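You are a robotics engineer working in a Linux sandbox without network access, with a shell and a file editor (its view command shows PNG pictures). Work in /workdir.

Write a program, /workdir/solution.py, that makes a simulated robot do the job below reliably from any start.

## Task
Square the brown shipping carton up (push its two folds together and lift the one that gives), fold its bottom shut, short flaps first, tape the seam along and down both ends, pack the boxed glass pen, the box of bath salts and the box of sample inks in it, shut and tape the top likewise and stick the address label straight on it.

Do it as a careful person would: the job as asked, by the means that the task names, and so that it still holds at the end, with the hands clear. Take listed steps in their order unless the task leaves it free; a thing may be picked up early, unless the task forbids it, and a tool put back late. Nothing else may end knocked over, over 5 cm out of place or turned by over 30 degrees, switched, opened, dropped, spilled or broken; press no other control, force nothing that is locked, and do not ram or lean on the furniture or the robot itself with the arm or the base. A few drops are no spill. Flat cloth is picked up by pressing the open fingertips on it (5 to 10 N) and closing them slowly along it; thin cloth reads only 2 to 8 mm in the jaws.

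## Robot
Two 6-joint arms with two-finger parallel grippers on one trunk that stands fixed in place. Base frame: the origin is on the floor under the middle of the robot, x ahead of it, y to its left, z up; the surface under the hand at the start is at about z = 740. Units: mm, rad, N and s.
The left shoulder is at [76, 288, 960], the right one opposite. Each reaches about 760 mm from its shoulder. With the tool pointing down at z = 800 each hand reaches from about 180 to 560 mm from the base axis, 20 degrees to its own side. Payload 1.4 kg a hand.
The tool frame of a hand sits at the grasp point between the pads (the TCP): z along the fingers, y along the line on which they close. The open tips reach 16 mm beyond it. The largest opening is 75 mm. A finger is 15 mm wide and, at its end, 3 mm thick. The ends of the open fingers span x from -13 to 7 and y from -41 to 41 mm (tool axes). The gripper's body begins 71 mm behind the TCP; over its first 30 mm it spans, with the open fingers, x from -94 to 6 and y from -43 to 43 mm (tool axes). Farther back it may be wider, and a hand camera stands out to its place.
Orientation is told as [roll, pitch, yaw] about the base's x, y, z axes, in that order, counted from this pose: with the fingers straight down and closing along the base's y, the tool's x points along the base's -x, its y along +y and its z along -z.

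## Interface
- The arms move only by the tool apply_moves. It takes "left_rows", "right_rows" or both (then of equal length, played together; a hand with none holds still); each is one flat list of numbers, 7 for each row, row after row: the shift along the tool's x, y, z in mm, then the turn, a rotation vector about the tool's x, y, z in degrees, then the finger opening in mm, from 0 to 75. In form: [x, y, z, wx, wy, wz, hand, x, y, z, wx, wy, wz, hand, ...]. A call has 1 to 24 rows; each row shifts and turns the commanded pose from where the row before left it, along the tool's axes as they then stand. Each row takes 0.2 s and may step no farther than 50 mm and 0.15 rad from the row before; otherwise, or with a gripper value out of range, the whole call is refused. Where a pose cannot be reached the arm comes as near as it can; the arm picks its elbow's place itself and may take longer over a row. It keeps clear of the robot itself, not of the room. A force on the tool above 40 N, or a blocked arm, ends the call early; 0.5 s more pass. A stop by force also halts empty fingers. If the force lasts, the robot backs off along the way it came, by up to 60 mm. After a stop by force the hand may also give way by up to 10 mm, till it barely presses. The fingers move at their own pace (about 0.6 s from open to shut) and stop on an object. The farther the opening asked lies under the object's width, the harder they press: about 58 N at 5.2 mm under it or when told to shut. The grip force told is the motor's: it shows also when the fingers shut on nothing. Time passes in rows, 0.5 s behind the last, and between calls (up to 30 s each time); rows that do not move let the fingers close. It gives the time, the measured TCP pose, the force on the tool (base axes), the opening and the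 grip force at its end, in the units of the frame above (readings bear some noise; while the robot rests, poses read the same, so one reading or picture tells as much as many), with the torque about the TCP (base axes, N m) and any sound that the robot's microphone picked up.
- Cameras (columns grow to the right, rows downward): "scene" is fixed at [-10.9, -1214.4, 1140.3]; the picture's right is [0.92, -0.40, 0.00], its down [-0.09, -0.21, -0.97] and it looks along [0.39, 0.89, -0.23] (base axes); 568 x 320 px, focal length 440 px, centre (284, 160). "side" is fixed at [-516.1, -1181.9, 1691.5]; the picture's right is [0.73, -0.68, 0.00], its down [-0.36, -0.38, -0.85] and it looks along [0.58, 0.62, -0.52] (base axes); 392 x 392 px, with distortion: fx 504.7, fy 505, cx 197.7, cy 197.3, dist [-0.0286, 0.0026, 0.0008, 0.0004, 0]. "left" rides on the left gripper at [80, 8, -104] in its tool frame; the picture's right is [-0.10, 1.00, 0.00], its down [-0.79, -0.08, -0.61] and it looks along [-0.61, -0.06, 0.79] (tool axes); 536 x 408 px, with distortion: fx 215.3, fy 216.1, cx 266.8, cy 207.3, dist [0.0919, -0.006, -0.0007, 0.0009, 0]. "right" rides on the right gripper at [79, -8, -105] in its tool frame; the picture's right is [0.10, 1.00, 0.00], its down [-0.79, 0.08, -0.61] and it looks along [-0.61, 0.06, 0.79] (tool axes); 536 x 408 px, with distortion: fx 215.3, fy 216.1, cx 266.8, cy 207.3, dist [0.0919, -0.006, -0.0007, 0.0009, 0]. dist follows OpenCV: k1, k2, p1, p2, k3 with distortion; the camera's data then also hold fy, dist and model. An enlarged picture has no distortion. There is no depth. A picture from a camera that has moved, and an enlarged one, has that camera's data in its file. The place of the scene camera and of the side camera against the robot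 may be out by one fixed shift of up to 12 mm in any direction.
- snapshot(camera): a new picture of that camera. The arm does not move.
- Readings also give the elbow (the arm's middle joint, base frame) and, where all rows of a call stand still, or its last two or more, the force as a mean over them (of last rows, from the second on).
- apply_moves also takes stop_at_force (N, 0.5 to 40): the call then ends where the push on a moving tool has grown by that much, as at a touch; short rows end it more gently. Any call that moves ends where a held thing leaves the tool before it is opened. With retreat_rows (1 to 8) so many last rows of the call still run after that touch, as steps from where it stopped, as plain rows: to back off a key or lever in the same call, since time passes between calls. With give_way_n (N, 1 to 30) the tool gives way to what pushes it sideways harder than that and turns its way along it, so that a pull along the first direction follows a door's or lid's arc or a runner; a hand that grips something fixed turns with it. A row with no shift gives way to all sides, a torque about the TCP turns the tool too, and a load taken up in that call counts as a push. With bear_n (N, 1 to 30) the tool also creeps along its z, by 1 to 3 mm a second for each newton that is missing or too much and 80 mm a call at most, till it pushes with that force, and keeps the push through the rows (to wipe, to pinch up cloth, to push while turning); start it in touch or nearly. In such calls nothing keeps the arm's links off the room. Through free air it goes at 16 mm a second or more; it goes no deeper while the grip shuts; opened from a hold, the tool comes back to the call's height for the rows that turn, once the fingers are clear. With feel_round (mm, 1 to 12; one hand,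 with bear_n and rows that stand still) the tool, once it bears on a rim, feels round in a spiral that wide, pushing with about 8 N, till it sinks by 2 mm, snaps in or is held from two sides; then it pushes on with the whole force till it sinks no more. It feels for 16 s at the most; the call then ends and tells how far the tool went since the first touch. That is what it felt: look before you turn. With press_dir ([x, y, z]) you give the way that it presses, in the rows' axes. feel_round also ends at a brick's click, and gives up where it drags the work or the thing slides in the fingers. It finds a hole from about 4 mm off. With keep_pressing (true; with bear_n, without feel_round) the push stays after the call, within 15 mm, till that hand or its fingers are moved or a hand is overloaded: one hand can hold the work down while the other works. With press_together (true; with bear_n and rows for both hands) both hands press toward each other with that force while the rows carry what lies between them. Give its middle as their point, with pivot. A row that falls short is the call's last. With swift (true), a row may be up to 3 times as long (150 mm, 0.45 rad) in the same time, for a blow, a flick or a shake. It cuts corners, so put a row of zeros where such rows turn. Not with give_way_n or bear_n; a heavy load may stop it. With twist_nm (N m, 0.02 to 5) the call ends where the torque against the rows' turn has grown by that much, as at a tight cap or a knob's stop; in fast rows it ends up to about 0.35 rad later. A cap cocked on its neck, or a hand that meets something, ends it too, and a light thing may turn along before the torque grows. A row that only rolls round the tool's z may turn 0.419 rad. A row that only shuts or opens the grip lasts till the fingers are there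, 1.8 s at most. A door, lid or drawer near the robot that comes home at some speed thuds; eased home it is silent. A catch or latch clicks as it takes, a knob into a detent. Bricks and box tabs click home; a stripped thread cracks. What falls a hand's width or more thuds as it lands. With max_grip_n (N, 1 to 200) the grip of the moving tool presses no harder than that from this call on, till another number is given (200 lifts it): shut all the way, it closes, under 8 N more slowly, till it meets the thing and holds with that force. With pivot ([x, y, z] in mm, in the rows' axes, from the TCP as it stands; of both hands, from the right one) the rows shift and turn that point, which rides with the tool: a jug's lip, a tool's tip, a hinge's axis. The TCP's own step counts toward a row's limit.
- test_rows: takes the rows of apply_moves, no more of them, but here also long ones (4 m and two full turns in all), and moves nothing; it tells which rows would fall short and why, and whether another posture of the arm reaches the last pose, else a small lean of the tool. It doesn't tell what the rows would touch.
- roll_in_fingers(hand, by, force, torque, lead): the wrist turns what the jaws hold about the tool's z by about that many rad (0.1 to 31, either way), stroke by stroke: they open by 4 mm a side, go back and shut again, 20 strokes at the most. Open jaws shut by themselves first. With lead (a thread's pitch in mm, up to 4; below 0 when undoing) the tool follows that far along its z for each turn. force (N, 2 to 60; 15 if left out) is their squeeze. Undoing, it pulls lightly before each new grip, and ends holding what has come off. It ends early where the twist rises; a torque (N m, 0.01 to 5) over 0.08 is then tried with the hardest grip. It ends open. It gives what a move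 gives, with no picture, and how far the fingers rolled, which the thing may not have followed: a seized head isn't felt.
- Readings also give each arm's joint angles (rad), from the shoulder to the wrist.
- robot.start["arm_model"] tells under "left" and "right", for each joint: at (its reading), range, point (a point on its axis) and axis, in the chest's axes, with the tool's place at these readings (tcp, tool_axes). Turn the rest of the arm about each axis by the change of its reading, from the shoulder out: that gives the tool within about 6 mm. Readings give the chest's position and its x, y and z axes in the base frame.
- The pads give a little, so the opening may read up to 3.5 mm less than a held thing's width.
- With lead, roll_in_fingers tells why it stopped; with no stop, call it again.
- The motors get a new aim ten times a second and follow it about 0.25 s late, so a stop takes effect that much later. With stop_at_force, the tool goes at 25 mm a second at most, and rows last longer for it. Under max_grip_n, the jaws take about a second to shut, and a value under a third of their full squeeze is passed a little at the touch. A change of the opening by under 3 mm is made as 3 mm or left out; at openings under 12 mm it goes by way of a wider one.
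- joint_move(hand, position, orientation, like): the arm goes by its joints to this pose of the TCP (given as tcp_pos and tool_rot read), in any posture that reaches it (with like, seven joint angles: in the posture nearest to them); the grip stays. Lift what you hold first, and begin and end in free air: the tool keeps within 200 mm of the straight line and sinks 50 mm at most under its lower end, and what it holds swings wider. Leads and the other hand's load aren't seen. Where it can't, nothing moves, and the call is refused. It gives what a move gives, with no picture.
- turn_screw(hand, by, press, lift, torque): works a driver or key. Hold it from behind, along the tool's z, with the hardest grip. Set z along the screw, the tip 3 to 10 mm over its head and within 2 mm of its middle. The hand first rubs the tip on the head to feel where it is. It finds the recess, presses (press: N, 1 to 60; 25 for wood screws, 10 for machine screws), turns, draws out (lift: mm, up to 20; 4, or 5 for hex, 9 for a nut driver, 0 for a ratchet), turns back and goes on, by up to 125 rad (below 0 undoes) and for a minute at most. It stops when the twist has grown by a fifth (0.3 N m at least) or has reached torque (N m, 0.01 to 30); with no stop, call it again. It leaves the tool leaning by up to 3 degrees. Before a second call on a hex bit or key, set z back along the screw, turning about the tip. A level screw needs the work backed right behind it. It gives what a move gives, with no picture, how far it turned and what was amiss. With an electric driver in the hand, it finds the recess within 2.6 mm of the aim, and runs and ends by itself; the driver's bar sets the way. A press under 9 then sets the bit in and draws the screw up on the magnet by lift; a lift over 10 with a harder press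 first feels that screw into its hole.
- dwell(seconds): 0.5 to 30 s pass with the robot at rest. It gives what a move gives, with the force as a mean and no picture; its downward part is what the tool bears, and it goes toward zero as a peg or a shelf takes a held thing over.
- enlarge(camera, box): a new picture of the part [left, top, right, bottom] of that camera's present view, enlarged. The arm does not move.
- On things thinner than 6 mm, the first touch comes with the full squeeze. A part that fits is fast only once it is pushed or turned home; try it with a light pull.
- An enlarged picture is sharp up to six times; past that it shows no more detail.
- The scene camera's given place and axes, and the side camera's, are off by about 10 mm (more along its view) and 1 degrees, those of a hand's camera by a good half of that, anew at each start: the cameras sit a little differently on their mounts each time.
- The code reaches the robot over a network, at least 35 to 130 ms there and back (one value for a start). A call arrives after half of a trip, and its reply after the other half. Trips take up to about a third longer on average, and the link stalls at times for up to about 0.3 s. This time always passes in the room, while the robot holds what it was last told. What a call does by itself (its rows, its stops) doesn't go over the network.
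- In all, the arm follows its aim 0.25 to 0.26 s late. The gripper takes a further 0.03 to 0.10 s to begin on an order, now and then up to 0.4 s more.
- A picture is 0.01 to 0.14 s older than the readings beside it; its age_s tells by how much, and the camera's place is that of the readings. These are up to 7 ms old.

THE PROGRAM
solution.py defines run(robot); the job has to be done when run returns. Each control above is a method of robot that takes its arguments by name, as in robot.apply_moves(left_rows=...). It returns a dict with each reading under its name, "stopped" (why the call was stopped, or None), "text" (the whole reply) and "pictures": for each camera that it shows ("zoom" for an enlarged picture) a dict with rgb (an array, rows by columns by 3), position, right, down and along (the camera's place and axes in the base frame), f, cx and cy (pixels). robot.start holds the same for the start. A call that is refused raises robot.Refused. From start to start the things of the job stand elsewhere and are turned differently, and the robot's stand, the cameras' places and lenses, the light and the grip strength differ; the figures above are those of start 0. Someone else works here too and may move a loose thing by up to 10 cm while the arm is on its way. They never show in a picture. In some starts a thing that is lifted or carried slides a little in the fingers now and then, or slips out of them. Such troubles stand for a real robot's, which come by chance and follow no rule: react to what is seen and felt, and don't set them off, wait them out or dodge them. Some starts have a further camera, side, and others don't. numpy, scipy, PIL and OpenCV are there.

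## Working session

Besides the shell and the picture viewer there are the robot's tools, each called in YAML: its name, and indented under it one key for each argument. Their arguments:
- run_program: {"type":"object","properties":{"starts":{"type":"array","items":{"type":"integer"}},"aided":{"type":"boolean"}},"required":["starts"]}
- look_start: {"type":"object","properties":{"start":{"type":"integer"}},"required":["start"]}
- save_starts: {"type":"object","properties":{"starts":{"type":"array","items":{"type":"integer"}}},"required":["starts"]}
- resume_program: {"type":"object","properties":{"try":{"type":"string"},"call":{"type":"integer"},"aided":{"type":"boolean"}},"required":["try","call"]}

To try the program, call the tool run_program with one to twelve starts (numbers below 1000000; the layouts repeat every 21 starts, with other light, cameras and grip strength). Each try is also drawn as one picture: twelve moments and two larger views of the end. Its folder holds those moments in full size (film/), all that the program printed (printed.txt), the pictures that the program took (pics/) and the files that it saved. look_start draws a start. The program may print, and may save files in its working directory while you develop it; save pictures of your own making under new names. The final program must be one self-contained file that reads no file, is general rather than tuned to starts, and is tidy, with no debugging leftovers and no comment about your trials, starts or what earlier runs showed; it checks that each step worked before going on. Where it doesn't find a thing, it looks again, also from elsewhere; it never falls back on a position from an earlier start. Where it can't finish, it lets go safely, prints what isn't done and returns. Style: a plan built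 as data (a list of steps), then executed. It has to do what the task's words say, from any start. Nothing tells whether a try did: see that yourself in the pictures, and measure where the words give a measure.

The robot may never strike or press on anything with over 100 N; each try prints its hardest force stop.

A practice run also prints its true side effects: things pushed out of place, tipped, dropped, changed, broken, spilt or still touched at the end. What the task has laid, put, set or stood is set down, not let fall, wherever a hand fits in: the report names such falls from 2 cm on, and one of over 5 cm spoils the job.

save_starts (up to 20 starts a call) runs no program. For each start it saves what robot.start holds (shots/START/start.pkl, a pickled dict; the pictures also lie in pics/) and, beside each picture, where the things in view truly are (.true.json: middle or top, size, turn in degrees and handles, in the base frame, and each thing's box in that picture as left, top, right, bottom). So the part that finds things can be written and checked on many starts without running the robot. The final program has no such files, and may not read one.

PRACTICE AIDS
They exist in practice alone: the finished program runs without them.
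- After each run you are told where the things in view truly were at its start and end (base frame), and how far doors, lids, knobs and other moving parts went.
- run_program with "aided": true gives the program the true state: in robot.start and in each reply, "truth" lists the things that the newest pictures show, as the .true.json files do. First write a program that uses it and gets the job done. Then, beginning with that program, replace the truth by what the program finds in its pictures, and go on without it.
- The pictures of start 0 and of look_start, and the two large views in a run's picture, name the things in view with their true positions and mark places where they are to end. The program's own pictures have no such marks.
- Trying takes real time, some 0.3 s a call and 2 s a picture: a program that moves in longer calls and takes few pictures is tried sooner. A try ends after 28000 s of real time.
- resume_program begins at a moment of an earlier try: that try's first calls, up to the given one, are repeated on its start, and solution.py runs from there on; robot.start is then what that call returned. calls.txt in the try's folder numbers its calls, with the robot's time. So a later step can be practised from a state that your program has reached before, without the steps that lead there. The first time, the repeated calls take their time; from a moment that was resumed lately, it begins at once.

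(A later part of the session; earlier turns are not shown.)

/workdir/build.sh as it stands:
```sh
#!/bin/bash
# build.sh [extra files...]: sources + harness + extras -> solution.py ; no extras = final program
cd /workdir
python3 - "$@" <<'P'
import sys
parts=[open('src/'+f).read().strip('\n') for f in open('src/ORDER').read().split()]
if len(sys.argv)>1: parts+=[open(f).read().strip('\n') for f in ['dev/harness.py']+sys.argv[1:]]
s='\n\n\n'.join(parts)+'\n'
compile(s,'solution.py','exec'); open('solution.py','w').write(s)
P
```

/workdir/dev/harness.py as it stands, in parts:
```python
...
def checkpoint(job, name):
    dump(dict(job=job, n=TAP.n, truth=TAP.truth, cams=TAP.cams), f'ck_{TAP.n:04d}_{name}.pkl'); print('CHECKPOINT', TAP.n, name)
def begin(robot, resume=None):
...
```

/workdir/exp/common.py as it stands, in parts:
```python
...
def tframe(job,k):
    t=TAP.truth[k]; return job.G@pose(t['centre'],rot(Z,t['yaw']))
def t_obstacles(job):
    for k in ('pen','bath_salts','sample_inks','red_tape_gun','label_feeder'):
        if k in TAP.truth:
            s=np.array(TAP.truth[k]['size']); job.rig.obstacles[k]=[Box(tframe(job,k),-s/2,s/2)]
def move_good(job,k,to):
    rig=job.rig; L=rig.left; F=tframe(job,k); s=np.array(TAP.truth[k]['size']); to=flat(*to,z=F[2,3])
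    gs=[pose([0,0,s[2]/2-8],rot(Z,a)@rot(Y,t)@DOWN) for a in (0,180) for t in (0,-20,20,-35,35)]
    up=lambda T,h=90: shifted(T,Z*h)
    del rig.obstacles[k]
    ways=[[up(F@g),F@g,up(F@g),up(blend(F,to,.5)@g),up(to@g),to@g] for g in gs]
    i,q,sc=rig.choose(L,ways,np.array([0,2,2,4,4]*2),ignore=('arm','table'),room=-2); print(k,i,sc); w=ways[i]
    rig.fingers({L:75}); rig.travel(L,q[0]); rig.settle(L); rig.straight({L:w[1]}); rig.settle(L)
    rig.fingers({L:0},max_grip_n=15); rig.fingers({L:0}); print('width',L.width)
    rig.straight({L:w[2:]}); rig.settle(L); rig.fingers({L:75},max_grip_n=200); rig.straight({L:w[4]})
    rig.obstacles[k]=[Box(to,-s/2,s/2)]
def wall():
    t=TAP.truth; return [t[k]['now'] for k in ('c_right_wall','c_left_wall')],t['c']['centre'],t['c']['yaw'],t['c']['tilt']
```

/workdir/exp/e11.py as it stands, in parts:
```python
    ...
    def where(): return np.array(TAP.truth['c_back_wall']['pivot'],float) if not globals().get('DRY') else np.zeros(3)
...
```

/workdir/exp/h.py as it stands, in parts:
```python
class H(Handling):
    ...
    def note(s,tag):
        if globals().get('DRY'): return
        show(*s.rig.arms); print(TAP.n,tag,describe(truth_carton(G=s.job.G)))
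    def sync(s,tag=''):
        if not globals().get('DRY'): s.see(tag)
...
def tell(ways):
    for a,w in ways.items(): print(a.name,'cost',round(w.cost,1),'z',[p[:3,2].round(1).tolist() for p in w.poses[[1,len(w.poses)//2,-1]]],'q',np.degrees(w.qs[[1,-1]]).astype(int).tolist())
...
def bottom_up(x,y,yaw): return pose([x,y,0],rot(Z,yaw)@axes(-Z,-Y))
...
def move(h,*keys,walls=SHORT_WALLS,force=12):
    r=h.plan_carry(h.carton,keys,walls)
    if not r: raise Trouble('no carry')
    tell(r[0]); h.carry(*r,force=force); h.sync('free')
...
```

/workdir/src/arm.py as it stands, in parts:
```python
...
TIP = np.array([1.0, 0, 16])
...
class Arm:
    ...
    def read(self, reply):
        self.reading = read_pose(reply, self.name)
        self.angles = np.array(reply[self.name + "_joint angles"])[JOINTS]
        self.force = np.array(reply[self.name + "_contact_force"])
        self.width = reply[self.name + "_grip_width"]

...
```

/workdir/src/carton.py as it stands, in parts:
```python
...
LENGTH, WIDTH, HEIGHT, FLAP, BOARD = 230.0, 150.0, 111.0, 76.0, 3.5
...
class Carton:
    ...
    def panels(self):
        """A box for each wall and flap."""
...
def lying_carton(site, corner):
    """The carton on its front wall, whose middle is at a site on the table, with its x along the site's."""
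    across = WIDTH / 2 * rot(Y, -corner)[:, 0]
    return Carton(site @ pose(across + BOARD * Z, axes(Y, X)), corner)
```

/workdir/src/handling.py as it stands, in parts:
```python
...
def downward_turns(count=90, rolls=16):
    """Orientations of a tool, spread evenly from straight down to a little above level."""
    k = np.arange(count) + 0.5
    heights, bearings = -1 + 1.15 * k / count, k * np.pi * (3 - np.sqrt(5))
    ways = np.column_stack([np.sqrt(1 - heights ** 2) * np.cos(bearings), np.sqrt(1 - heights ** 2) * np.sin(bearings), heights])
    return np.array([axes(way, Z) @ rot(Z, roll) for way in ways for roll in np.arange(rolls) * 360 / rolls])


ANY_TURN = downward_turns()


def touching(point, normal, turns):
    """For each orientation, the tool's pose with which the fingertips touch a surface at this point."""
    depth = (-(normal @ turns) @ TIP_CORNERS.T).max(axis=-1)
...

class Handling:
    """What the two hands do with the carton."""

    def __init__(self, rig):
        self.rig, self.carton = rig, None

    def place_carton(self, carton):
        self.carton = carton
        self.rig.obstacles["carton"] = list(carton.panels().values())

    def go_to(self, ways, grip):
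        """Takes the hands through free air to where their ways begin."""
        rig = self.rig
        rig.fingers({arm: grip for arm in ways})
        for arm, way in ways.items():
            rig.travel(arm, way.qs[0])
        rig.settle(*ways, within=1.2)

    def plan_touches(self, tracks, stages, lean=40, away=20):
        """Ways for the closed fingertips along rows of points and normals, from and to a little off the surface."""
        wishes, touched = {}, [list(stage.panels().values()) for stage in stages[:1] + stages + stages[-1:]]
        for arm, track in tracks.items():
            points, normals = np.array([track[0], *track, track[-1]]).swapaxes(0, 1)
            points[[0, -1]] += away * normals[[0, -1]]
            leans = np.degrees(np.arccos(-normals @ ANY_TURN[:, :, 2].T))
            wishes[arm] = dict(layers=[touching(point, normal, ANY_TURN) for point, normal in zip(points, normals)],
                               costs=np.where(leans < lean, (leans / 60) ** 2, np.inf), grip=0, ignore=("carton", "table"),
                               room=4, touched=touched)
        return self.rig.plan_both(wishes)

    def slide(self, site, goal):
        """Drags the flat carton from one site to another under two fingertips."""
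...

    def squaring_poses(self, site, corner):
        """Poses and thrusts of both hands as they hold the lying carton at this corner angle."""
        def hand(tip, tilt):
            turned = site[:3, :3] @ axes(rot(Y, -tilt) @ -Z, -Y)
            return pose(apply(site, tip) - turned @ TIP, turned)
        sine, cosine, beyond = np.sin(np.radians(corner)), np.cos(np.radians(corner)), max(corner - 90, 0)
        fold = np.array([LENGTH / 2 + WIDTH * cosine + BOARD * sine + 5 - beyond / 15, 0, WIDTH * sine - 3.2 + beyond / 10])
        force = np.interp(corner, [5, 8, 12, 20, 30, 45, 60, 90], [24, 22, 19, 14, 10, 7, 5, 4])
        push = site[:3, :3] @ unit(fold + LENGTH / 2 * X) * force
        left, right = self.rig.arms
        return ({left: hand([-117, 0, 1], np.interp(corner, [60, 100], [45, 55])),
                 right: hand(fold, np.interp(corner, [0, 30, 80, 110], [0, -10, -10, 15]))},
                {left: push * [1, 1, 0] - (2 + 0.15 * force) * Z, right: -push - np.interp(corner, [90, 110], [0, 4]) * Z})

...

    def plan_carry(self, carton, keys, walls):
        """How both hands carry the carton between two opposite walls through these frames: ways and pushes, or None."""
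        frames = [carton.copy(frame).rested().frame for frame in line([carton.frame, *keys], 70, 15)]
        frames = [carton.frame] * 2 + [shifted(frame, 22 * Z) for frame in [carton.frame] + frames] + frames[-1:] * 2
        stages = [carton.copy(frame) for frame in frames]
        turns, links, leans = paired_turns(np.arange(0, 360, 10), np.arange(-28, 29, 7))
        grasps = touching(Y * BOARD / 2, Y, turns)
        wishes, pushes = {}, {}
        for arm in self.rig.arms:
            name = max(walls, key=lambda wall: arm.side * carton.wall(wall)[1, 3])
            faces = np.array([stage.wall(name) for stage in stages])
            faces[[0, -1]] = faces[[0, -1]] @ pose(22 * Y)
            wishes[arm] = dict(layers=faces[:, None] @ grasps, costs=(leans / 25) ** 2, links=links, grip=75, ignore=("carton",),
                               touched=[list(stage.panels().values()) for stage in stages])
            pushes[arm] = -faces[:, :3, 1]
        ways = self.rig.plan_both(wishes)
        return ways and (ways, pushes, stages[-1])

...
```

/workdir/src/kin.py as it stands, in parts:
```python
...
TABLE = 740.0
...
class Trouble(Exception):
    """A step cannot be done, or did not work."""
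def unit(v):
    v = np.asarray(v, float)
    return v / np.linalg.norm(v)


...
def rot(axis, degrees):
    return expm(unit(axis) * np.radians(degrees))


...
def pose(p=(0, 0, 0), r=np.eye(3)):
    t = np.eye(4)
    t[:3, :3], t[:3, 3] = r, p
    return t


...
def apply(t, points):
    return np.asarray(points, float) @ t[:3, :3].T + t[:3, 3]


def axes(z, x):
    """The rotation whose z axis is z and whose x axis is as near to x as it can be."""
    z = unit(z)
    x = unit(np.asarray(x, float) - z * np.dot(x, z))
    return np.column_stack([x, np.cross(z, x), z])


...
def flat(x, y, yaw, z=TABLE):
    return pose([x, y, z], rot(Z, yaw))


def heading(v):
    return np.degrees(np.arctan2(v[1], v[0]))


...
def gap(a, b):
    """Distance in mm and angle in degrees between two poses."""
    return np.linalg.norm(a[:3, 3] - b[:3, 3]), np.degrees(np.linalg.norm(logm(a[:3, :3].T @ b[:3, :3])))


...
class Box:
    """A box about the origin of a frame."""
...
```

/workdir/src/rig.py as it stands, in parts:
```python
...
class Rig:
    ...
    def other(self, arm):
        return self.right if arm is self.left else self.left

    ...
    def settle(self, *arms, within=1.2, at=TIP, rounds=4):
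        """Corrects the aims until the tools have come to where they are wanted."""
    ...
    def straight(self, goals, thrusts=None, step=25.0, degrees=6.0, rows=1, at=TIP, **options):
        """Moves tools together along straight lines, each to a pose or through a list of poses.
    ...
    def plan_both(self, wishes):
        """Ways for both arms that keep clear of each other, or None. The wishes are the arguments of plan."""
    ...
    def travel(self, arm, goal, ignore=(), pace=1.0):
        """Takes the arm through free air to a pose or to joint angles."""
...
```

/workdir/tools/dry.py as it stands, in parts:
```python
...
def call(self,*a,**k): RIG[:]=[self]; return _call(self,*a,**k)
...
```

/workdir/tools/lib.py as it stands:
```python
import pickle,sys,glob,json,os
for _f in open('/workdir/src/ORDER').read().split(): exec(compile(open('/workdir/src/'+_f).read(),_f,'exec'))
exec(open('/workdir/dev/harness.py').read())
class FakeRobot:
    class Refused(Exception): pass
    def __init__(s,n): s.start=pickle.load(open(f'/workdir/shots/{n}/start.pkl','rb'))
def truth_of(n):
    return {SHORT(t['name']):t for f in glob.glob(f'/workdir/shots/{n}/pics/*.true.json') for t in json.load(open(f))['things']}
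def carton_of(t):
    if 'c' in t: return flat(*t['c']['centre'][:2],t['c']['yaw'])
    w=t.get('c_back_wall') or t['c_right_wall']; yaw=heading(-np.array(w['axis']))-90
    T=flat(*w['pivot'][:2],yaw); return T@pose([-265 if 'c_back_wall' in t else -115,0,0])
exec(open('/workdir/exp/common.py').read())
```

resume_program:
  try: "009_start4"
  call: 90
  aided: true

```text
start 4: the program crashed; ended at 251 s after 31 calls; force stops 0; side effects: po label is still touched; picture: runs/023_start4/film.png
truly, at the start (base frame, mm): brown shipping carton middle [353.0, -154.0, 742.0], turned -77.0 degrees; boxed glass pen middle [313.0, 116.0, 756.0], turned 73.0 degrees; brown shipping carton inside top [305.0, -165.0, 818.0], turned -77.0 degrees; box of bath salts middle [478.0, 219.0, 760.0], turned -14.0 degrees; box of sample inks middle [436.0, 91.0, 762.0], turned -161.0 degrees; address label middle [581.0, 65.0, 815.0], turned -85.0 degrees; brown shipping carton left wall middle [344.0, -115.0, 748.0], turned to 2.0 degrees (shut 90.0, open 0.0); brown shipping carton front bottom flap middle [262.0, -175.0, 742.0], turned to 0.0 degrees (shut 90.0, open 0.0); brown shipping carton back wall middle [386.0, -301.0, 751.0], turned to 178.0 degrees (shut 90.0, open 0.0); brown shipping carton left bottom flap middle [257.0, -135.0, 748.0], turned to 0.0 degrees (shut 90.0, open 0.0); brown shipping carton back bottom flap middle [295.0, -321.0, 751.0], turned to 0.0 degrees (shut 90.0, open 0.0); brown shipping carton front top flap middle [445.0, -134.0, 742.0], turned to 0.0 degrees (shut 90.0, open 0.0); brown shipping carton left top flap middle [432.0, -95.0, 748.0], turned to 0.0 degrees (shut 90.0, open 0.0); brown shipping carton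 right wall middle [395.0, -340.0, 744.0], turned to 2.0 degrees (shut 90.0, open 0.0); brown shipping carton back top flap middle [478.0, -280.0, 751.0], turned to 0.0 degrees (shut 90.0, open 0.0); brown shipping carton right bottom flap middle [307.0, -359.0, 744.0], turned to -0.0 degrees (shut 90.0, open 0.0)
truly, at the end (base frame, mm): boxed glass pen middle [295.0, 322.0, 756.0], turned 79.0 degrees; brown shipping carton inside top [376.0, -73.0, 818.0], turned -103.0 degrees; box of bath salts middle [502.0, 368.0, 760.0], turned -1.0 degrees; box of sample inks middle [412.0, 321.0, 762.0], turned -151.0 degrees; address label middle [599.0, 101.0, 816.0], turned -173.0 degrees; brown shipping carton left wall middle [433.0, -45.0, 748.0], turned to 2.0 degrees (shut 90.0, open 0.0); brown shipping carton left bottom flap middle [346.0, -24.0, 748.0], turned to 0.0 degrees (shut 90.0, open 0.0); label feeder middle [607.0, 69.0, 777.0], turned -87.0 degrees; brown shipping carton left top flap middle [521.0, -66.0, 748.0], turned to 0.0 degrees (shut 90.0, open 0.0); brown shipping carton front bottom flap middle [333.0, -63.0, 742.0], turned to 0.0 degrees (shut 90.0, open 0.0); brown shipping carton front top flap middle [515.0, -106.0, 742.0], turned to 0.0 degrees (shut 90.0, open 0.0); brown shipping carton right wall middle [380.0, -269.0, 744.0], turned to 2.0 degrees (shut 90.0, open 0.0); brown shipping carton back wall middle [390.0, -230.0, 751.0], turned to 178.0 degrees (shut 90.0, open 0.0); brown shipping carton right top flap middle [468.0, -290.0, 744.0], turned to -0.0 degrees (shut 90.0, open 0.0); brown shipping carton right bottom flap middle [293.0, -248.0, 744.0], turned to -0.0 degrees (shut 90.0, open 0.0); brown shipping carton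 back top flap middle [481.0, -252.0, 751.0], turned to 0.0 degrees (shut 90.0, open 0.0)
truly, parts that move: brown shipping carton left wall turns from 90 (shut) to 0 (open) degrees: 2 at the start, 2 to 2 on the way, 2 at the end; brown shipping carton front bottom flap turns from 90 (shut) to 0 (open) degrees: 0 at the start, 0 to 0 on the way, 0 at the end; brown shipping carton back wall turns from 90 (shut) to 0 (open) degrees: 178 at the start, 178 to 178 on the way, 178 at the end; brown shipping carton left bottom flap turns from 90 (shut) to 0 (open) degrees: 0 at the start, 0 to 0 on the way, 0 at the end; brown shipping carton back bottom flap turns from 90 (shut) to 0 (open) degrees: 0 at the start, 0 to 0 on the way, 0 at the end; brown shipping carton front top flap turns from 90 (shut) to 0 (open) degrees: 0 at the start, 0 to 0 on the way, 0 at the end; brown shipping carton left top flap turns from 90 (shut) to 0 (open) degrees: 0 at the start, 0 to 0 on the way, 0 at the end; brown shipping carton right wall turns from 90 (shut) to 0 (open) degrees: 2 at the start, 2 to 2 on the way, 2 at the end
0.97, -0.0] z [0.97, 0.24, 0.0] corner 2.0 bot(f,r,b,l) [ 0. -0.  0.  0.] top [ 0. -0.  0.  0.]
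99 slid at [ 396.5 -225.8  746.2] x [-0.17, -0.99, -0.0] z [0.99, -0.17, 0.0] corner 2.0 bot(f,r,b,l) [ 0. -0.  0.  0.] top [ 0. -0.  0.  0.]
[ 409.2 -151.9  740. ] -99.76740533292583
114  l tip [412.6 -69.9 751.6] err [-16.5 -33.3  10.6] dq [ 3.3  0.2 -0.1 -3.7 -4.1  1.8] F [-2.8  0.5  1.3] w 0.0
114  r tip [ 367.2 -347.5  815.8] err [ 0.8 52.5  4. ] dq [  2.6   0.9   0.7   2.2 -10.7   2.8] F [ 0.1  1.3 -2.8] w 0.0
114 30 at [ 408.6 -149.4  746.2] x [-0.21, -0.98, -0.0] z [0.98, -0.21, 0.0] corner 2.0 bot(f,r,b,l) [ 0. -0.  0.  0.] top [ 0. -0.  0.  0.]
116  l tip [421.5 -53.  752.7] err [ -7.5 -16.4  11.7] dq [ 2.  -1.4  0.5 -1.5 -0.9 -0.3] F [-1.  -3.7  5.1] w 0.0
116  r tip [ 408.3 -200.8  864.7] err [ 11.1  20.8 -15.1] dq [ 0.5  1.   0.8 -5.  -4.   0.9] F [-6.8 -1.1 -0.5] w 0.0
116 110 at [ 408.7 -149.1  746.2] x [-0.21, -0.98, -0.0] z [0.98, -0.21, -0.0] corner 2.0 bot(f,r,b,l) [ 0. -0.  0.  0.] top [ 0. -0.  0.  0.]
118  l tip [441.4  87.3 778.8] err [-9.7 -4.3  7.7] dq [ 0.3 -1.   1.7  0.7 -1.8  0.2] F [-7.7 -1.4  0.8] w 0.0
118  r tip [ 416.9 -146.2  833. ] err [ 10.3  20.9 -16.1] dq [ 0.6  1.2  0.5 -5.2 -3.2  1.3] F [-5.  -3.6 -0.2] w 0.0
118 over at [ 408.7 -149.1  746.3] x [-0.21, -0.98, -0.0] z [0.98, -0.21, -0.0] corner 2.0 bot(f,r,b,l) [ 0. -0.  0.  0.] top [ 0. -0.  0.  0.]
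119  l tip [441.6  87.4 778.7] err [-9.4 -4.1  7.7] dq [ 0.3 -1.   1.6  0.9 -1.7  0.2] F [-6.6 -1.4  0.9] w 0.0
119  r tip [ 417.6 -144.8  832.7] err [ 11.1  22.3 -16.4] dq [ 0.7  1.3  0.4 -5.3 -3.3  1.3] F [-3.1 -1.7  1.1] w 0.0
119 held at [ 408.7 -149.1  746.3] x [-0.21, -0.98, -0.0] z [0.98, -0.21, -0.0] corner 2.0 bot(f,r,b,l) [ 0. -0.  0.  0.] top [ 0. -0.  0.  0.]
121 square at [ 408.7 -149.1  746.2] x [-0.21, -0.98, -0.0] z [0.98, -0.21, 0.0] corner 2.0 bot(f,r,b,l) [ 0. -0.  0.  0.] top [ 0. -0.  0.  0.]
CHECKPOINT 121 square
Traceback (most recent call last):
  File "solution.py", line 1414, in run
    move(h,bottom_up(415,-150,-10),force=6); checkpoint(job,'up')
    ~~~~^^^^^^^^^^^^^^^^^^^^^^^^^^^^^^^^^^^
  File "solution.py", line 1393, in move
    if not r: raise Trouble('no carry')
              ^^^^^^^^^^^^^^^^^^^^^^^^^
<run_path>.Trouble: no carry
```

View /workdir/runs/023_start4/film.png

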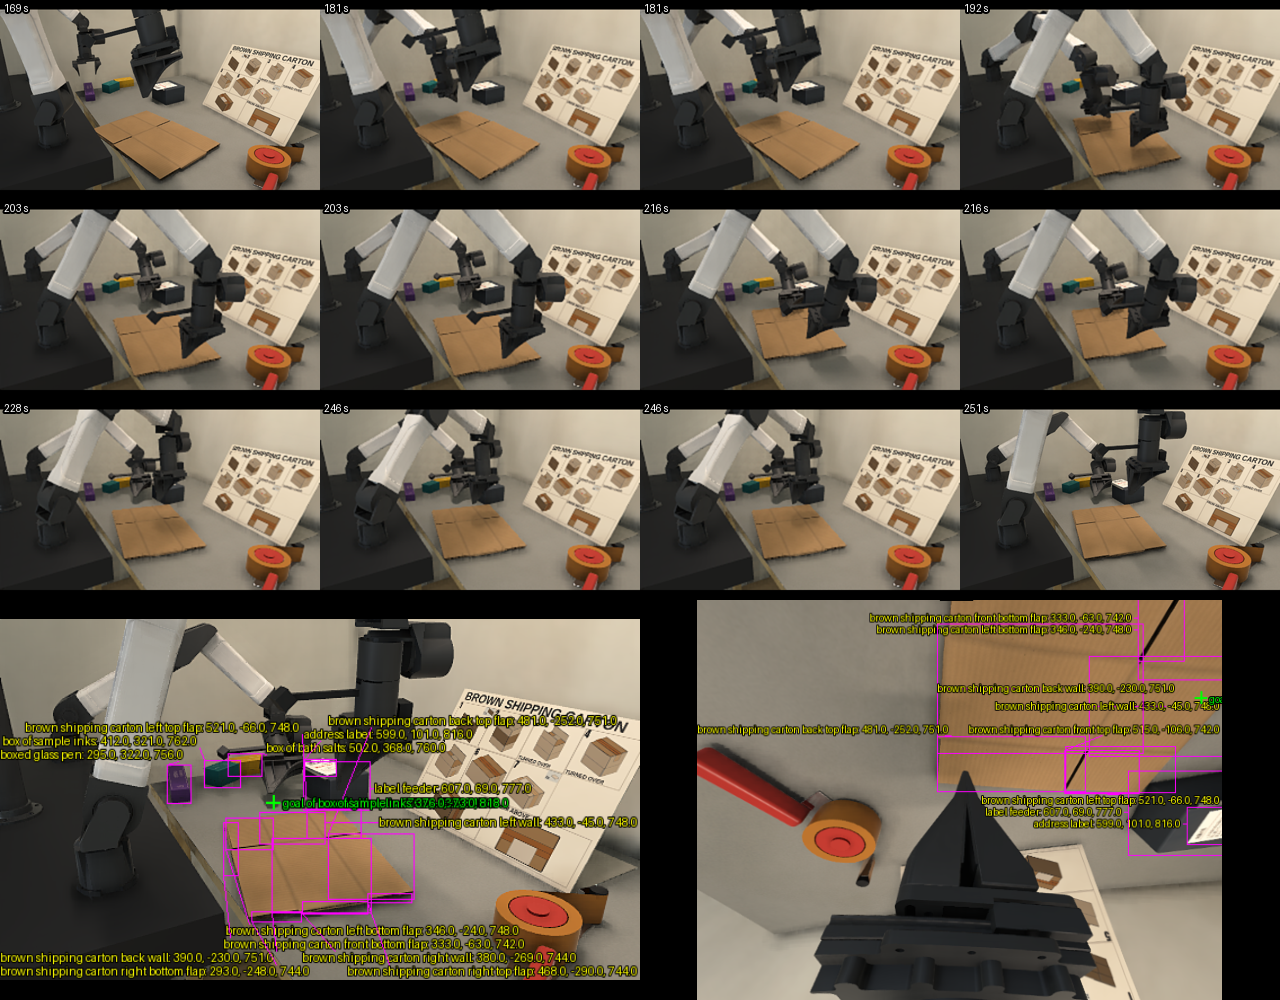

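```bash
cd /workdir && cat tools/maps.py; python3 - <<'P'
exec(open('/workdir/tools/lib.py').read())
for n in range(20):
    t=truth_of(n); C=carton_of(t)
    f=lambda k:(f"({t[k]['centre'][0]:.0f},{t[k]['centre'][1]:.0f},{t[k]['yaw']:.0f})" if k in t else '-')
    print(n,f"C({C[0,3]:.0f},{C[1,3]:.0f},{heading(C[:,0]):.0f})",'label',f('address_label'),'feeder',f('label_feeder'),'gun',f('red_tape_gun'),'pen',f('pen'),'salts',f('bath_salts'),'inks',f('sample_inks'))
print([k for k in t]); print(t['address_label'],t.get('label_feeder'))
P
```

```text
exec(open('/workdir/tools/lib.py').read())
tiles=[]
S=0.27
def P(p): return (int((450-p[1])*S*16),int((900-p[0])*S*16))
def rect(im,T,lo,hi,col,fill=True):
    c=apply(T,[[lo[0],lo[1],0],[hi[0],lo[1],0],[hi[0],hi[1],0],[lo[0],hi[1],0]]); pts=np.array([P(p) for p in c])
    cv2.fillPoly(im,[pts],col,cv2.LINE_AA,4) if fill else cv2.polylines(im,[pts],True,col,1,cv2.LINE_AA,4)
for n in range(20):
    t=truth_of(n); im=np.full((int(900*S),int(1300*S),3),235,np.uint8)
    for x in range(0,900,100): cv2.line(im,P([x,450]),P([x,-850]),(205,205,205),1,8,4)
    for y in range(-800,450,100): cv2.line(im,P([0,y]),P([900,y]),(205,205,205) if y else (120,120,120),1,8,4)
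    for y in (300,-300): cv2.circle(im,P([60,y]),12*16,(0,0,0),-1,8,4)
    T=carton_of(t); c=dict(centre=T[:3,3].round(),yaw=round(heading(T[:,0]))); rect(im,T,(-115,-131),(265,131),(200,150,90)); rect(im,T,(-115,-55),(115,55),(0,0,0),False)
    for k,col in (('pen',(130,40,170)),('bath_salts',(220,190,0)),('sample_inks',(0,150,150)),('label_feeder',(50,50,50)),('address_label',(255,255,255)),('red_tape_gun',(220,50,30))):
        if k in t: s=np.array(t[k]['size'])/2; rect(im,flat(*t[k]['centre'][:2],t[k]['yaw']),-s,s,col)
    st=FakeRobot(n).start
    for cam in ('scene','side','right'):
        if cam in st['pictures']:
            p=Picture(st['pictures'][cam]); r=p.rgb+4; m=(r[...,0]>2.0*r[...,1])&(r[...,0]>70)&(r[...,1]<1.5*r[...,2]); v,u=np.nonzero(m)
            if len(u):
                for q in p.on_plane(np.column_stack([u,v]),785):
                    if abs(q).max()<2000: cv2.circle(im,P(q),8,(220,50,30),-1,8,4)
    cv2.putText(im,str(n),(4,16),0,.55,(0,0,0),2); im[-1]=0; im[:,-1]=0; tiles.append(im)
    g=t.get('red_tape_gun'); print(n,c['centre'][:2],c['yaw'],g and (g['centre'][:2],g['yaw']), t.get('address_label',{}).get('centre'), t.get('address_label',{}).get('yaw'))
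sheet(tiles,4)
0 C(401,-168,-86) label (534,62,-78) feeder - gun - pen (242,63,-83) salts (381,147,-46) inks (416,22,27)
1 C(493,-267,-90) label (650,15,-82) feeder (675,18,-82) gun - pen (414,174,-82) salts (540,165,107) inks (438,-63,173)
2 C(435,-143,-103) label (499,68,-99) feeder - gun - pen (244,52,-89) salts (368,183,29) inks (393,74,-153)
3 C(527,-77,-97) label (657,123,-100) feeder (682,119,-100) gun - pen (348,189,-84) salts (451,241,109) inks (539,208,90)
4 C(353,-154,-77) label (581,65,-85) feeder - gun - pen (313,116,73) salts (478,219,-14) inks (436,91,-161)
5 C(441,-193,-90) label (646,-72,-80) feeder - gun - pen (455,187,81) salts (607,89,140) inks (484,-17,144)
6 C(482,-117,-86) label (663,167,-115) feeder (686,156,-115) gun - pen (393,162,-112) salts (511,323,-104) inks (547,114,-52)
7 C(513,-252,-68) label (616,-28,-89) feeder (642,-27,-89) gun - pen (379,36,-112) salts (510,-34,12) inks (633,122,91)
8 C(441,-200,-69) label (606,124,-71) feeder - gun (509,-514,3) pen (366,121,-86) salts (471,168,174) inks (463,37,16)
9 C(539,-157,-101) label (718,73,-112) feeder - gun - pen (524,248,-74) salts (692,233,-124) inks (594,64,-59)
10 C(372,-196,-72) label (510,115,-110) feeder (535,106,-110) gun - pen (239,122,-89) salts (382,143,139) inks (345,-2,-133)
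11 C(471,-138,-80) label (604,197,-94) feeder - gun - pen (401,272,113) salts (511,205,-92) inks (597,73,161)
12 C(495,-206,-93) label (593,19,-90) feeder - gun - pen (276,72,97) salts (398,168,151) inks (358,-44,-83)
13 C(452,-136,-69) label (607,122,-85) feeder (633,124,-85) gun - pen (336,133,-91) salts (484,131,-66) inks (609,254,-85)
14 C(372,-91,-76) label (527,110,-100) feeder (552,106,-100) gun - pen (350,91,-11) salts (282,338,-42) inks (408,230,-75)
15 C(307,-242,-77) label (492,17,-91) feeder - gun - pen (266,76,81) salts (388,132,-91) inks (385,-26,-3)
16 C(436,-198,-100) label (620,78,-78) feeder - gun - pen (380,177,-89) salts (539,236,145) inks (380,-2,158)
17 C(412,-225,-85) label (586,-68,-67) feeder - gun - pen (305,75,-91) salts (408,25,-70) inks (555,118,-104)
18 C(475,-175,-90) label (600,70,-90) feeder - gun - pen (382,198,86) salts (492,219,-48) inks (358,-7,-144)
19 C(402,-219,-105) label (500,20,-90) feeder - gun - pen (249,150,-78) salts (404,171,9) inks (353,-24,-8)
['c', 'pen', 'c_inside', 'bath_salts', 'sample_inks', 'address_label', 'c_front_bottom', 'c_back_bottom', 'c_left_bottom', 'c_back_wall', 'c_left_wall', 'c_right_bottom', 'c_right_wall', 'c_front_top', 'c_back_top', 'c_left_top']
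{'name': 'address label', 'centre': [500.0, 20.0, 815.0], 'size': [76.0, 114.0, 0.0], 'yaw': -90.0, 'tilt': 0, 'foot_top_z': [814.0, 816.0], 'box': [228, 235, 275, 278]} None
```

```bash
cd /workdir && python3 - <<'P'
s=open('/workdir/src/handling.py').read()
a=s.index("    def squaring_poses"); b=s.index("    def plan_carry")
new='''    def plan_squaring(self, site):
        """Ways for the left fingertips to hold the left fold on the table and for the right ones to lift the other."""
        def hand(tip, tilt, pitch):
            turned = site[:3, :3] @ rot(X, pitch) @ axes(rot(Y, -tilt) @ -Z, -Y)
            return pose(apply(site, tip) - turned @ TIP, turned)
        corners = np.r_[2, 2, SQUARING, UNBENDING]
        stages = [lying_carton(site, corner) for corner in np.maximum(corners, 90 * (np.arange(len(corners)) > 15))]
        holds = [[-135, 0, 40], [-124, 0, 1.5]] + [[-117, 0, 1] if corner <= 110 else [-250, 0, 40] for corner in SQUARING]
        holds += holds[-1:] * len(UNBENDING)
        lifts = [lifted_fold(2) + [15, 0, 48], lifted_fold(2) + [10, 0, 0]] + [lifted_fold(corner) for corner in SQUARING]
        lifts += [lifted_fold(corner) + np.array([0.6, 0, 0.8]) * off for corner, off in zip(UNBENDING, (0, 5, 10, 15, 45))]
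        tilts = (np.interp(np.maximum.accumulate(corners), [60, 100], [45, 55]), np.interp(corners, [0, 30, 80, 110], [0, -10, -10, 15]))
        pitches = np.array([0, 12, -12, 24, -24, 36])
        wishes = {arm: dict(layers=[[hand(tip, tilt, pitch) for pitch in pitches] for tip, tilt in zip(tips, arm_tilts)],
                            costs=(pitches / 40) ** 2, links=np.eye(len(pitches), dtype=bool), grip=0, ignore=("carton", "table"),
                            touched=[[TABLE_TOP, *stage.panels().values()] for stage in stages], room=3)
                  for arm, tips, arm_tilts in zip(self.rig.arms, (holds, lifts), tilts)}
        return self.rig.plan_both(wishes)

    def square(self, site, ways, hold=15):
        """Pushes the folds together, lifts the right one and bends the walls so far that they spring back square."""
        rig, (left, right) = self.rig, self.rig.arms
        forces = np.interp(SQUARING, [5, 8, 12, 20, 30, 45, 60, 90], [24, 22, 19, 14, 10, 7, 5, 4])
        pushes = np.array([site[:3, :3] @ unit(lifted_fold(corner) + LENGTH / 2 * X) for corner in SQUARING]) * forces[:, None]
        thrusts = {left: (pushes * [1, 1, 0] - np.outer(2 + 0.15 * forces, Z)) * (SQUARING <= 110)[:, None],
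                   right: -pushes - np.outer(np.interp(SQUARING, [90, 110], [0, 4]), Z)}
        self.go_to(ways, 0)
        rig.straight({arm: way.poses[1] for arm, way in ways.items()})
        rig.settle(right, within=0.6)
        self.note("before")
        rig.straight({arm: way.poses[2] for arm, way in ways.items()}, {left: -2 * Z}, rows=4)
        self.note("touch")
        for part in np.split(np.arange(len(SQUARING)), [4, 7, 12]):
            rig.straight({arm: way.poses[2 + part] for arm, way in ways.items()}, {arm: thrusts[arm][part] for arm in ways}, rows=4)
            self.note(SQUARING[part[-1]])
            if gap(right.tool, right.target)[0] > 25:
                raise Trouble("the fold has not come up")
        rig.call("dwell", seconds=hold)
        self.note("held")
        rig.straight({right: ways[right].poses[-len(UNBENDING):]}, rows=3)
        self.place_carton(lying_carton(site, 90))

'''
s=s[:a]+new+s[b:]
s=s.replace('''class Handling:''','''def lifted_fold(corner):
    """Where the fingertips hold the right fold of the lying carton, about the middle of its lower wall."""
    sine, cosine, beyond = np.sin(np.radians(corner)), np.cos(np.radians(corner)), max(corner - 90, 0)
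    return np.array([LENGTH / 2 + WIDTH * cosine + BOARD * sine + 5 - beyond / 15, 0, WIDTH * sine - 3.2 + beyond / 10])


class Handling:''')
s=s.replace('''ANY_TURN = downward_turns()
''','''ANY_TURN = downward_turns()
TABLE_TOP = Box(pose(), [0, -2000, 0], [2000, 2000, TABLE])
SQUARING = np.array([2, 5, 8, 13, 19, 24, 30, 42, 54, 66, 78, 90, 100, 110, 118, 126, 134])
UNBENDING = np.array([126, 116, 106, 96, 90])
''')
s=s.replace("touched = {}, [list(stage.panels().values()) for stage in stages[:1]","touched = {}, [[TABLE_TOP, *stage.panels().values()] for stage in stages[:1]")
open('/workdir/src/handling.py','w').write(s)
c=open('/workdir/exp/common.py').read()
c=c.replace("def move_good","""    if 'address_label' in TAP.truth:
        F=tframe(job,'address_label'); job.rig.obstacles['label_feeder']=[Box(F,[-60,-35,-75],[60,85,2]),Box(F,[-40,-60,-6],[40,57,4])]
def move_good""")
open('/workdir/exp/common.py','w').write(c)
P
cat > exp/e12.py <<'P'
def site_of(c):
    f=c.wall('front'); return flat(f[0,3],f[1,3],heading(f[:3,0]))
def run(robot):
    job=begin(robot,'009*/ck_0090*'); rig=job.rig; L,R=rig.arms; h=hand(job); t_obstacles(job); dry=globals().get('DRY')
    h.place_carton(lying_carton(job.C,2)); h.sync('start')
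    goal=flat(395,-170,-102)
    h.slide(job.C,goal); h.sync('slid'); site=site_of(h.carton); checkpoint(job,'slid')
    ways=h.plan_squaring(site); tell(ways); print([w.picks[0] for w in ways.values()])
    h.square(site,ways); h.sync('square'); checkpoint(job,'square')
    move(h,bottom_up(395,-170,-12),force=6); checkpoint(job,'up')
P
./build.sh exp/common.py exp/h.py exp/e12.py && python3 tools/dry.py 4
```

```text
CHECKPOINT 96 slid
left cost 27.7 z [[0.1, -0.8, -0.6], [0.1, -0.8, -0.6], [0.1, -0.8, -0.5]] q [[30, 51, 102, -10, 54, 21], [10, 48, 100, 9, 34, -1]]
right cost 11.5 z [[0.0, 0.0, -1.0], [0.0, 0.2, -1.0], [0.0, 0.0, -1.0]] q [[-25, 36, 111, 32, 89, -13], [-5, 18, 93, 68, 88, 6]]
[np.int64(3), np.int64(0)]
CHECKPOINT 111 square
left cost 20.2 z [[0.1, -1.0, -0.2], [-0.1, -1.0, -0.2], [-0.4, -0.9, -0.3]] q [[31, 48, 131, -73, 38, -74], [23, 58, 61, 60, 17, -57]]
right cost 52.4 z [[0.6, 0.8, -0.2], [0.3, 0.9, -0.3], [0.0, 0.9, -0.4]] q [[-34, 44, 138, -25, 10, 40], [-34, 47, 99, 79, 40, 57]]
CHECKPOINT 120 up
dry ok: robot s 68 cpu s 2
```

resume_program:
  try: "009_start4"
  call: 90
  aided: true

```text
start 4: the program crashed; ended at 238 s after 23 calls; force stops 0; side effects: none; picture: runs/024_start4/film.png
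truly, at the start (base frame, mm): brown shipping carton middle [353.0, -154.0, 742.0], turned -77.0 degrees; boxed glass pen middle [313.0, 116.0, 756.0], turned 73.0 degrees; brown shipping carton inside top [305.0, -165.0, 818.0], turned -77.0 degrees; box of bath salts middle [478.0, 219.0, 760.0], turned -14.0 degrees; box of sample inks middle [436.0, 91.0, 762.0], turned -161.0 degrees; address label middle [581.0, 65.0, 815.0], turned -85.0 degrees; brown shipping carton left wall middle [344.0, -115.0, 748.0], turned to 2.0 degrees (shut 90.0, open 0.0); brown shipping carton front bottom flap middle [262.0, -175.0, 742.0], turned to 0.0 degrees (shut 90.0, open 0.0); brown shipping carton back wall middle [386.0, -301.0, 751.0], turned to 178.0 degrees (shut 90.0, open 0.0); brown shipping carton left bottom flap middle [257.0, -135.0, 748.0], turned to 0.0 degrees (shut 90.0, open 0.0); brown shipping carton back bottom flap middle [295.0, -321.0, 751.0], turned to 0.0 degrees (shut 90.0, open 0.0); brown shipping carton front top flap middle [445.0, -134.0, 742.0], turned to 0.0 degrees (shut 90.0, open 0.0); brown shipping carton left top flap middle [432.0, -95.0, 748.0], turned to 0.0 degrees (shut 90.0, open 0.0); brown shipping carton right wall middle [395.0, -340.0, 744.0], turned to 2.0 degrees (shut 90.0, open 0.0); brown shipping carton back top flap middle [478.0, -280.0, 751.0], turned to 0.0 degrees (shut 90.0, open 0.0); brown shipping carton right bottom flap middle [307.0, -359.0, 744.0], turned to -0.0 degrees (shut 90.0, open 0.0)
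truly, at the end (base frame, mm): brown shipping carton middle [406.0, -103.0, 742.0], turned -100.0 degrees; boxed glass pen middle [295.0, 322.0, 756.0], turned 79.0 degrees; brown shipping carton inside top [357.0, -95.0, 818.0], turned -100.0 degrees; box of bath salts middle [502.0, 368.0, 760.0], turned -1.0 degrees; box of sample inks middle [412.0, 321.0, 762.0], turned -151.0 degrees; address label middle [581.0, 65.0, 815.0], turned -85.0 degrees; brown shipping carton left wall middle [421.0, -12.0, 815.0], turned to 71.1 degrees (shut 90.0, open 0.0); brown shipping carton left bottom flap middle [333.0, 3.0, 815.0], turned to 0.0 degrees (shut 90.0, open 0.0); brown shipping carton left top flap middle [510.0, -28.0, 815.0], turned to 1.4 degrees (shut 90.0, open 0.0); brown shipping carton right wall middle [382.0, -242.0, 814.0], turned to 71.1 degrees (shut 90.0, open 0.0); brown shipping carton right top flap middle [471.0, -257.0, 814.0], turned to 0.0 degrees (shut 90.0, open 0.0); brown shipping carton right bottom flap middle [294.0, -227.0, 814.0], turned to -0.0 degrees (shut 90.0, open 0.0); label feeder middle [607.0, 67.0, 777.0], turned -85.0 degrees; brown shipping carton back wall middle [398.0, -151.0, 887.0], turned to 108.9 degrees (shut 90.0, open 0.0); brown shipping carton back top flap middle [490.0, -167.0, 888.0], turned to -0.6 degrees (shut 90.0, open 0.0); brown shipping carton back bottom flap middle [305.0, -135.0, 887.0], turned to 0.0 degrees (shut 90.0, open 0.0)
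truly, parts that move: brown shipping carton left wall turns from 90 (shut) to 0 (open) degrees: 2 at the start, 2 to 119.3 on the way, 71.1 at the end; brown shipping carton front bottom flap turns from 90 (shut) to 0 (open) degrees: 0 at the start, 0 to 0.1 on the way, 0.1 at the end; brown shipping carton back wall turns from 90 (shut) to 0 (open) degrees: 178 at the start, 60.7 to 178 on the way, 108.9 at the end; brown shipping carton left bottom flap turns from 90 (shut) to 0 (open) degrees: 0 at the start, 0 to 0 on the way, 0 at the end; brown shipping carton back bottom flap turns from 90 (shut) to 0 (open) degrees: 0 at the start, 0 to 0 on the way, 0 at the end; brown shipping carton front top flap turns from 90 (shut) to 0 (open) degrees: 0 at the start, 0 to 0.3 on the way, 0.3 at the end; brown shipping carton left top flap turns from 90 (shut) to 0 (open) degrees: 0 at the start, 0 to 5.4 on the way, 1.4 at the end; brown shipping carton right wall turns from 90 (shut) to 0 (open) degrees: 2 at the start, 2 to 119.3 on the way, 71.1 at the end
8.   4.6] w 0.0
108  r tip [ 353.8 -421.2  768.2] err [-2.7 12.5 -2.3] dq [ 1.4  0.7 -0.1  1.2 -0.4  1.8] F [ -2.1 -13.8  -1.1] w 0.0
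108 13 at [ 383.8 -238.9  760. ] x [-0.16, -0.99, -0.0] z [0.99, -0.16, -0.0] corner 12.6 bot(f,r,b,l) [ 0. -0.  0.  0.] top [0.3 0.  0.  0. ]
109  l tip [413.9 -55.8 743. ] err [ 1.7 -2.1  2. ] dq [-0.1  0.2  0.  -1.2 -0.5  0.8] F [ 0.5 10.6  3.5] w 0.0
109  r tip [ 354.6 -410.   808.3] err [-4.1  8.5 -3.5] dq [ 0.9  0.8  0.1  0.9 -0.1  1.1] F [-0.6 -8.1 -1. ] w 0.0
109 30 at [ 385.5 -232.9  780. ] x [-0.17, -0.99, -0.0] z [0.99, -0.17, 0.0] corner 28.9 bot(f,r,b,l) [ 0. -0.  0.  0.] top [0.3 0.  0.  0. ]
110  l tip [413.8 -54.7 742. ] err [ 1.7 -1.   1. ] dq [ 0.1 -0.2 -0.  -0.1  0.6  0.4] F [-2.3  2.4  4. ] w 0.0
110  r tip [ 378.1 -283.4  884.2] err [ 0.8  8.3 -2.6] dq [ 0.4  0.4  0.1 -0.5 -1.9  0.5] F [-6.2 -1.5 -0.5] w 0.0
110 90 at [ 398.3 -167.5  821.5] x [-0.16, -0.99, -0.02] z [0.99, -0.16, -0.01] corner 92.7 bot(f,r,b,l) [ 0. -0.  0.  0.] top [0.3 0.  0.  0. ]
111  l tip [431.   79.  778.8] err [-0.4  1.2 -1.3] dq [-0.1  0.   0.3 -0.3  0.1  0. ] F [ 0.1 -0.2 -2.5] w 0.0
111  r tip [ 397.9 -173.3  838.1] err [  4.9  11.4 -11. ] dq [ 0.2  1.3 -0.  -2.5 -2.3  0.7] F [-4.2 -3.9  2.9] w 0.0
111 134 at [411.6 -72.5 809.1] x [-0.15, -0.99, 0.0] z [0.99, -0.15, 0.0] corner 119.1 bot(f,r,b,l) [ 0.1 -0.   0.   0. ] top [ 0.3  0.  -0.5  5.2]
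112  l tip [432.8  79.5 780.2] err [1.4 1.6 0.2] dq [-0.2 -0.1  0.1 -0.3  0.1 -0.1] F [-1.3 -0.7 -2.9] w 0.0
112  r tip [ 397.7 -172.7  838.2] err [  4.7  12.1 -10.9] dq [ 0.3  1.3 -0.1 -2.4 -2.3  0.7] F [-5.  -4.2  3.4] w 0.0
112 held at [411.9 -71.9 809. ] x [-0.15, -0.99, 0.0] z [0.99, -0.15, 0.0] corner 119.3 bot(f,r,b,l) [ 0.1 -0.   0.   0. ] top [ 0.3  0.  -0.6  5.4]
113 square at [ 403.  -119.2  814.5] x [-0.15, -0.99, 0.0] z [0.99, -0.15, -0.0] corner 71.1 bot(f,r,b,l) [ 0.1 -0.   0.   0. ] top [ 0.3  0.  -0.6  1.4]
CHECKPOINT 113 square
Traceback (most recent call last):
  File "solution.py", line 1428, in run
    move(h,bottom_up(395,-170,-12),force=6); checkpoint(job,'up')
    ~~~~^^^^^^^^^^^^^^^^^^^^^^^^^^^^^^^^^^^
  File "solution.py", line 1406, in move
    if not r: raise Trouble('no carry')
              ^^^^^^^^^^^^^^^^^^^^^^^^^
<run_path>.Trouble: no carry
```

```bash
cd /workdir && python3 - <<'P'
s=open('/workdir/src/handling.py').read()
a=s.index("    def plan_squaring"); b=s.index("    def plan_carry")
new='''    def plan_bending(self, site, corners, tips, tilts):
        """Ways for both hands' closed fingertips through places and sideways tilts at the lying carton, or None."""
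        def hand(tip, tilt, pitch):
            turned = site[:3, :3] @ rot(X, pitch) @ axes(rot(Y, -tilt) @ -Z, -Y)
            return pose(apply(site, tip) - turned @ TIP, turned)
        pitches = np.array([0, 12, -12, 24, -24, 36])
        touched = [[TABLE_TOP, *lying_carton(site, corner).panels().values()] for corner in corners]
        return self.rig.plan_both({
            arm: dict(layers=[[hand(tip, tilt, pitch) for pitch in pitches] for tip, tilt in zip(*track)], costs=(pitches / 40) ** 2,
                      links=np.eye(len(pitches), dtype=bool), grip=0, ignore=("carton", "table"), touched=touched, room=2)
            for arm, *track in zip(self.rig.arms, tips, tilts)})

    def plan_raising(self, site):
        """The left fingertips hold the left fold on the table, the right ones lift the other fold and let it back."""
        corners = np.r_[2, 2, RAISING, 104, 90, 76, 62, 62]
        holds = [[-135, 0, 40], [-124, 0, 1.5]] + [LEFT_FOLD] * (len(corners) - 2)
        offsets = [[15, 0, 48], [10, 0, 0]] + [[0, 0, 0]] * (len(corners) - 4) + [[10, 0, 0], [20, 0, 40]]
        lifts = np.array([lifted_fold(corner) for corner in corners]) + offsets
        tilts = np.interp(np.maximum.accumulate(corners), [60, 100], [45, 57]), np.interp(corners, [0, 30, 80, 110], [0, -10, -10, 8])
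        return self.plan_bending(site, corners, (holds, lifts), tilts)

    def raise_fold(self, site, ways):
        rig, (left, right) = self.rig, self.rig.arms
        forces = np.interp(RAISING, [5, 8, 12, 20, 30, 45, 60, 90], [24, 22, 19, 14, 10, 7, 5, 4])
        pushes = np.array([site[:3, :3] @ unit(lifted_fold(corner) + LENGTH / 2 * X) for corner in RAISING]) * forces[:, None]
        thrusts = {left: pushes * [1, 1, 0] - np.outer(2 + 0.15 * forces, Z), right: -pushes}
        self.go_to(ways, 0)
        rig.straight({arm: way.poses[1] for arm, way in ways.items()})
        rig.settle(right, within=0.6)
        rig.straight({arm: way.poses[2] for arm, way in ways.items()}, {left: -2 * Z}, rows=4)
        for part in np.split(np.arange(len(RAISING)), [4, 7, 12]):
            rig.straight({arm: way.poses[2 + part] for arm, way in ways.items()}, {arm: thrusts[arm][part] for arm in ways}, rows=4)
            self.note(RAISING[part[-1]])
            if gap(right.tool, right.target)[0] > 25:
                raise Trouble("the fold has not come up")
        rig.call("dwell", seconds=12)
        rig.straight({arm: way.poses[-5:] for arm, way in ways.items()}, {left: -2.5 * Z}, rows=3)

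    def plan_overbending(self, site, corner):
        """The right fingertips press on the upper wall and take it over to the left and down, and up again."""
        corners = np.r_[corner, corner, np.interp(OVERBENDING, [70, 90, 140], [corner, 90, 140]), 90]
        tops = np.array([[WIDTH * np.cos(a), 0, WIDTH * np.sin(a) + 2 * BOARD] for a in np.radians(corners)]) + 20 * X
        tops[[0, -1], 2] += 25
        holds = [LEFT_FOLD if peak <= 110 else [-250, 0, 40] for peak in np.maximum.accumulate(corners)]
        return self.plan_bending(site, corners, (holds, tops), (np.full(len(corners), 57), np.full(len(corners), -12)))

    def overbend(self, site, ways, seconds=15):
        rig, (left, right) = self.rig, self.rig.arms
        peak = np.argmax(OVERBENDING)
        along = np.interp(OVERBENDING, [70, 90, 110, 120], [1, 2, 1, 0]) * (np.arange(len(OVERBENDING)) <= peak)
        down = np.interp(OVERBENDING, [70, 90, 110], [3, 4, 6]) * np.where(np.arange(len(OVERBENDING)) <= peak, 1, 0.6)
        thrusts = -np.outer(along, site[:3, 0]) - np.outer(down, Z)
        rig.travel(right, ways[right].qs[0])
        rig.settle(right)
        rig.straight({right: ways[right].poses[1]}, rows=4)
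        for part in np.split(np.arange(len(OVERBENDING)), [1, 5, 6, peak + 1]):
            rig.straight({arm: way.poses[2 + part] for arm, way in ways.items()},
                         {right: thrusts[part], left: -2.5 * Z * (part[-1] < 5)}, rows=4)
            self.note(OVERBENDING[part[-1]])
            if part[-1] == peak:
                rig.call("dwell", seconds=seconds)
        rig.straight({right: ways[right].poses[-1]}, rows=4)
        self.place_carton(lying_carton(site, 90))

'''
s=s[:a]+new+s[b:]
s=s.replace('''SQUARING = np.array([2, 5, 8, 13, 19, 24, 30, 42, 54, 66, 78, 90, 100, 110, 118, 126, 134])
UNBENDING = np.array([126, 116, 106, 96, 90])
''','''LEFT_FOLD = [-117, 0, 1]
RAISING = np.array([2, 5, 8, 13, 19, 24, 30, 42, 54, 66, 78, 90, 100, 108, 116])
OVERBENDING = np.array([70, 80, 90, 100, 110, 111, 120, 128, 136, 125, 114, 102, 90])
''')
open('/workdir/src/handling.py','w').write(s)
P
cat > exp/e12.py <<'P'
def site_of(c):
    f=c.wall('front'); return flat(f[0,3],f[1,3],heading(f[:3,0]))
def run(robot):
    job=begin(robot,'009*/ck_0090*'); rig=job.rig; L,R=rig.arms; h=hand(job); t_obstacles(job); dry=globals().get('DRY')
    h.place_carton(lying_carton(job.C,2)); h.sync('start')
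    goal=flat(390,-210,-106)
    h.slide(job.C,goal); h.sync('slid'); site=site_of(h.carton); checkpoint(job,'slid')
    ways=h.plan_raising(site); tell(ways); print([w.picks[0] for w in ways.values()])
    h.raise_fold(site,ways); h.place_carton(lying_carton(site,66)); h.sync('raised'); checkpoint(job,'raised')
    ways=h.plan_overbending(site,66); tell(ways); h.overbend(site,ways); h.sync('square'); checkpoint(job,'square')
    move(h,bottom_up(395,-190,-16),force=6); checkpoint(job,'up')
P
./build.sh exp/common.py exp/h.py exp/e12.py && python3 tools/dry.py 4
```

```text
CHECKPOINT 96 slid
left cost 31.6 z [[-0.1, -0.7, -0.7], [-0.1, -0.7, -0.7], [-0.1, -0.8, -0.5]] q [[33, 62, 75, 15, 50, 22], [31, 66, 76, 5, 38, 24]]
right cost 9.5 z [[0.0, 0.0, -1.0], [0.0, 0.2, -1.0], [0.0, 0.2, -1.0]] q [[-33, 36, 112, 32, 89, -17], [-27, 18, 96, 67, 80, -11]]
[np.int64(1), np.int64(0)]
CHECKPOINT 111 raisedTraceback (most recent call last):
  File "/workdir/tools/dry.py", line 22, in <module>
    Rig.call=call; DRY=True; t0=time.time(); d=Dry(int(sys.argv[1])); run(d); print('dry ok: robot s',round(d.t),'cpu s',round(time.time()-t0))
                                                                      ~~~^^^
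  File "solution.py", line 1451, in run
  File "solution.py", line 1423, in tell
AttributeError: 'NoneType' object has no attribute 'items'
```

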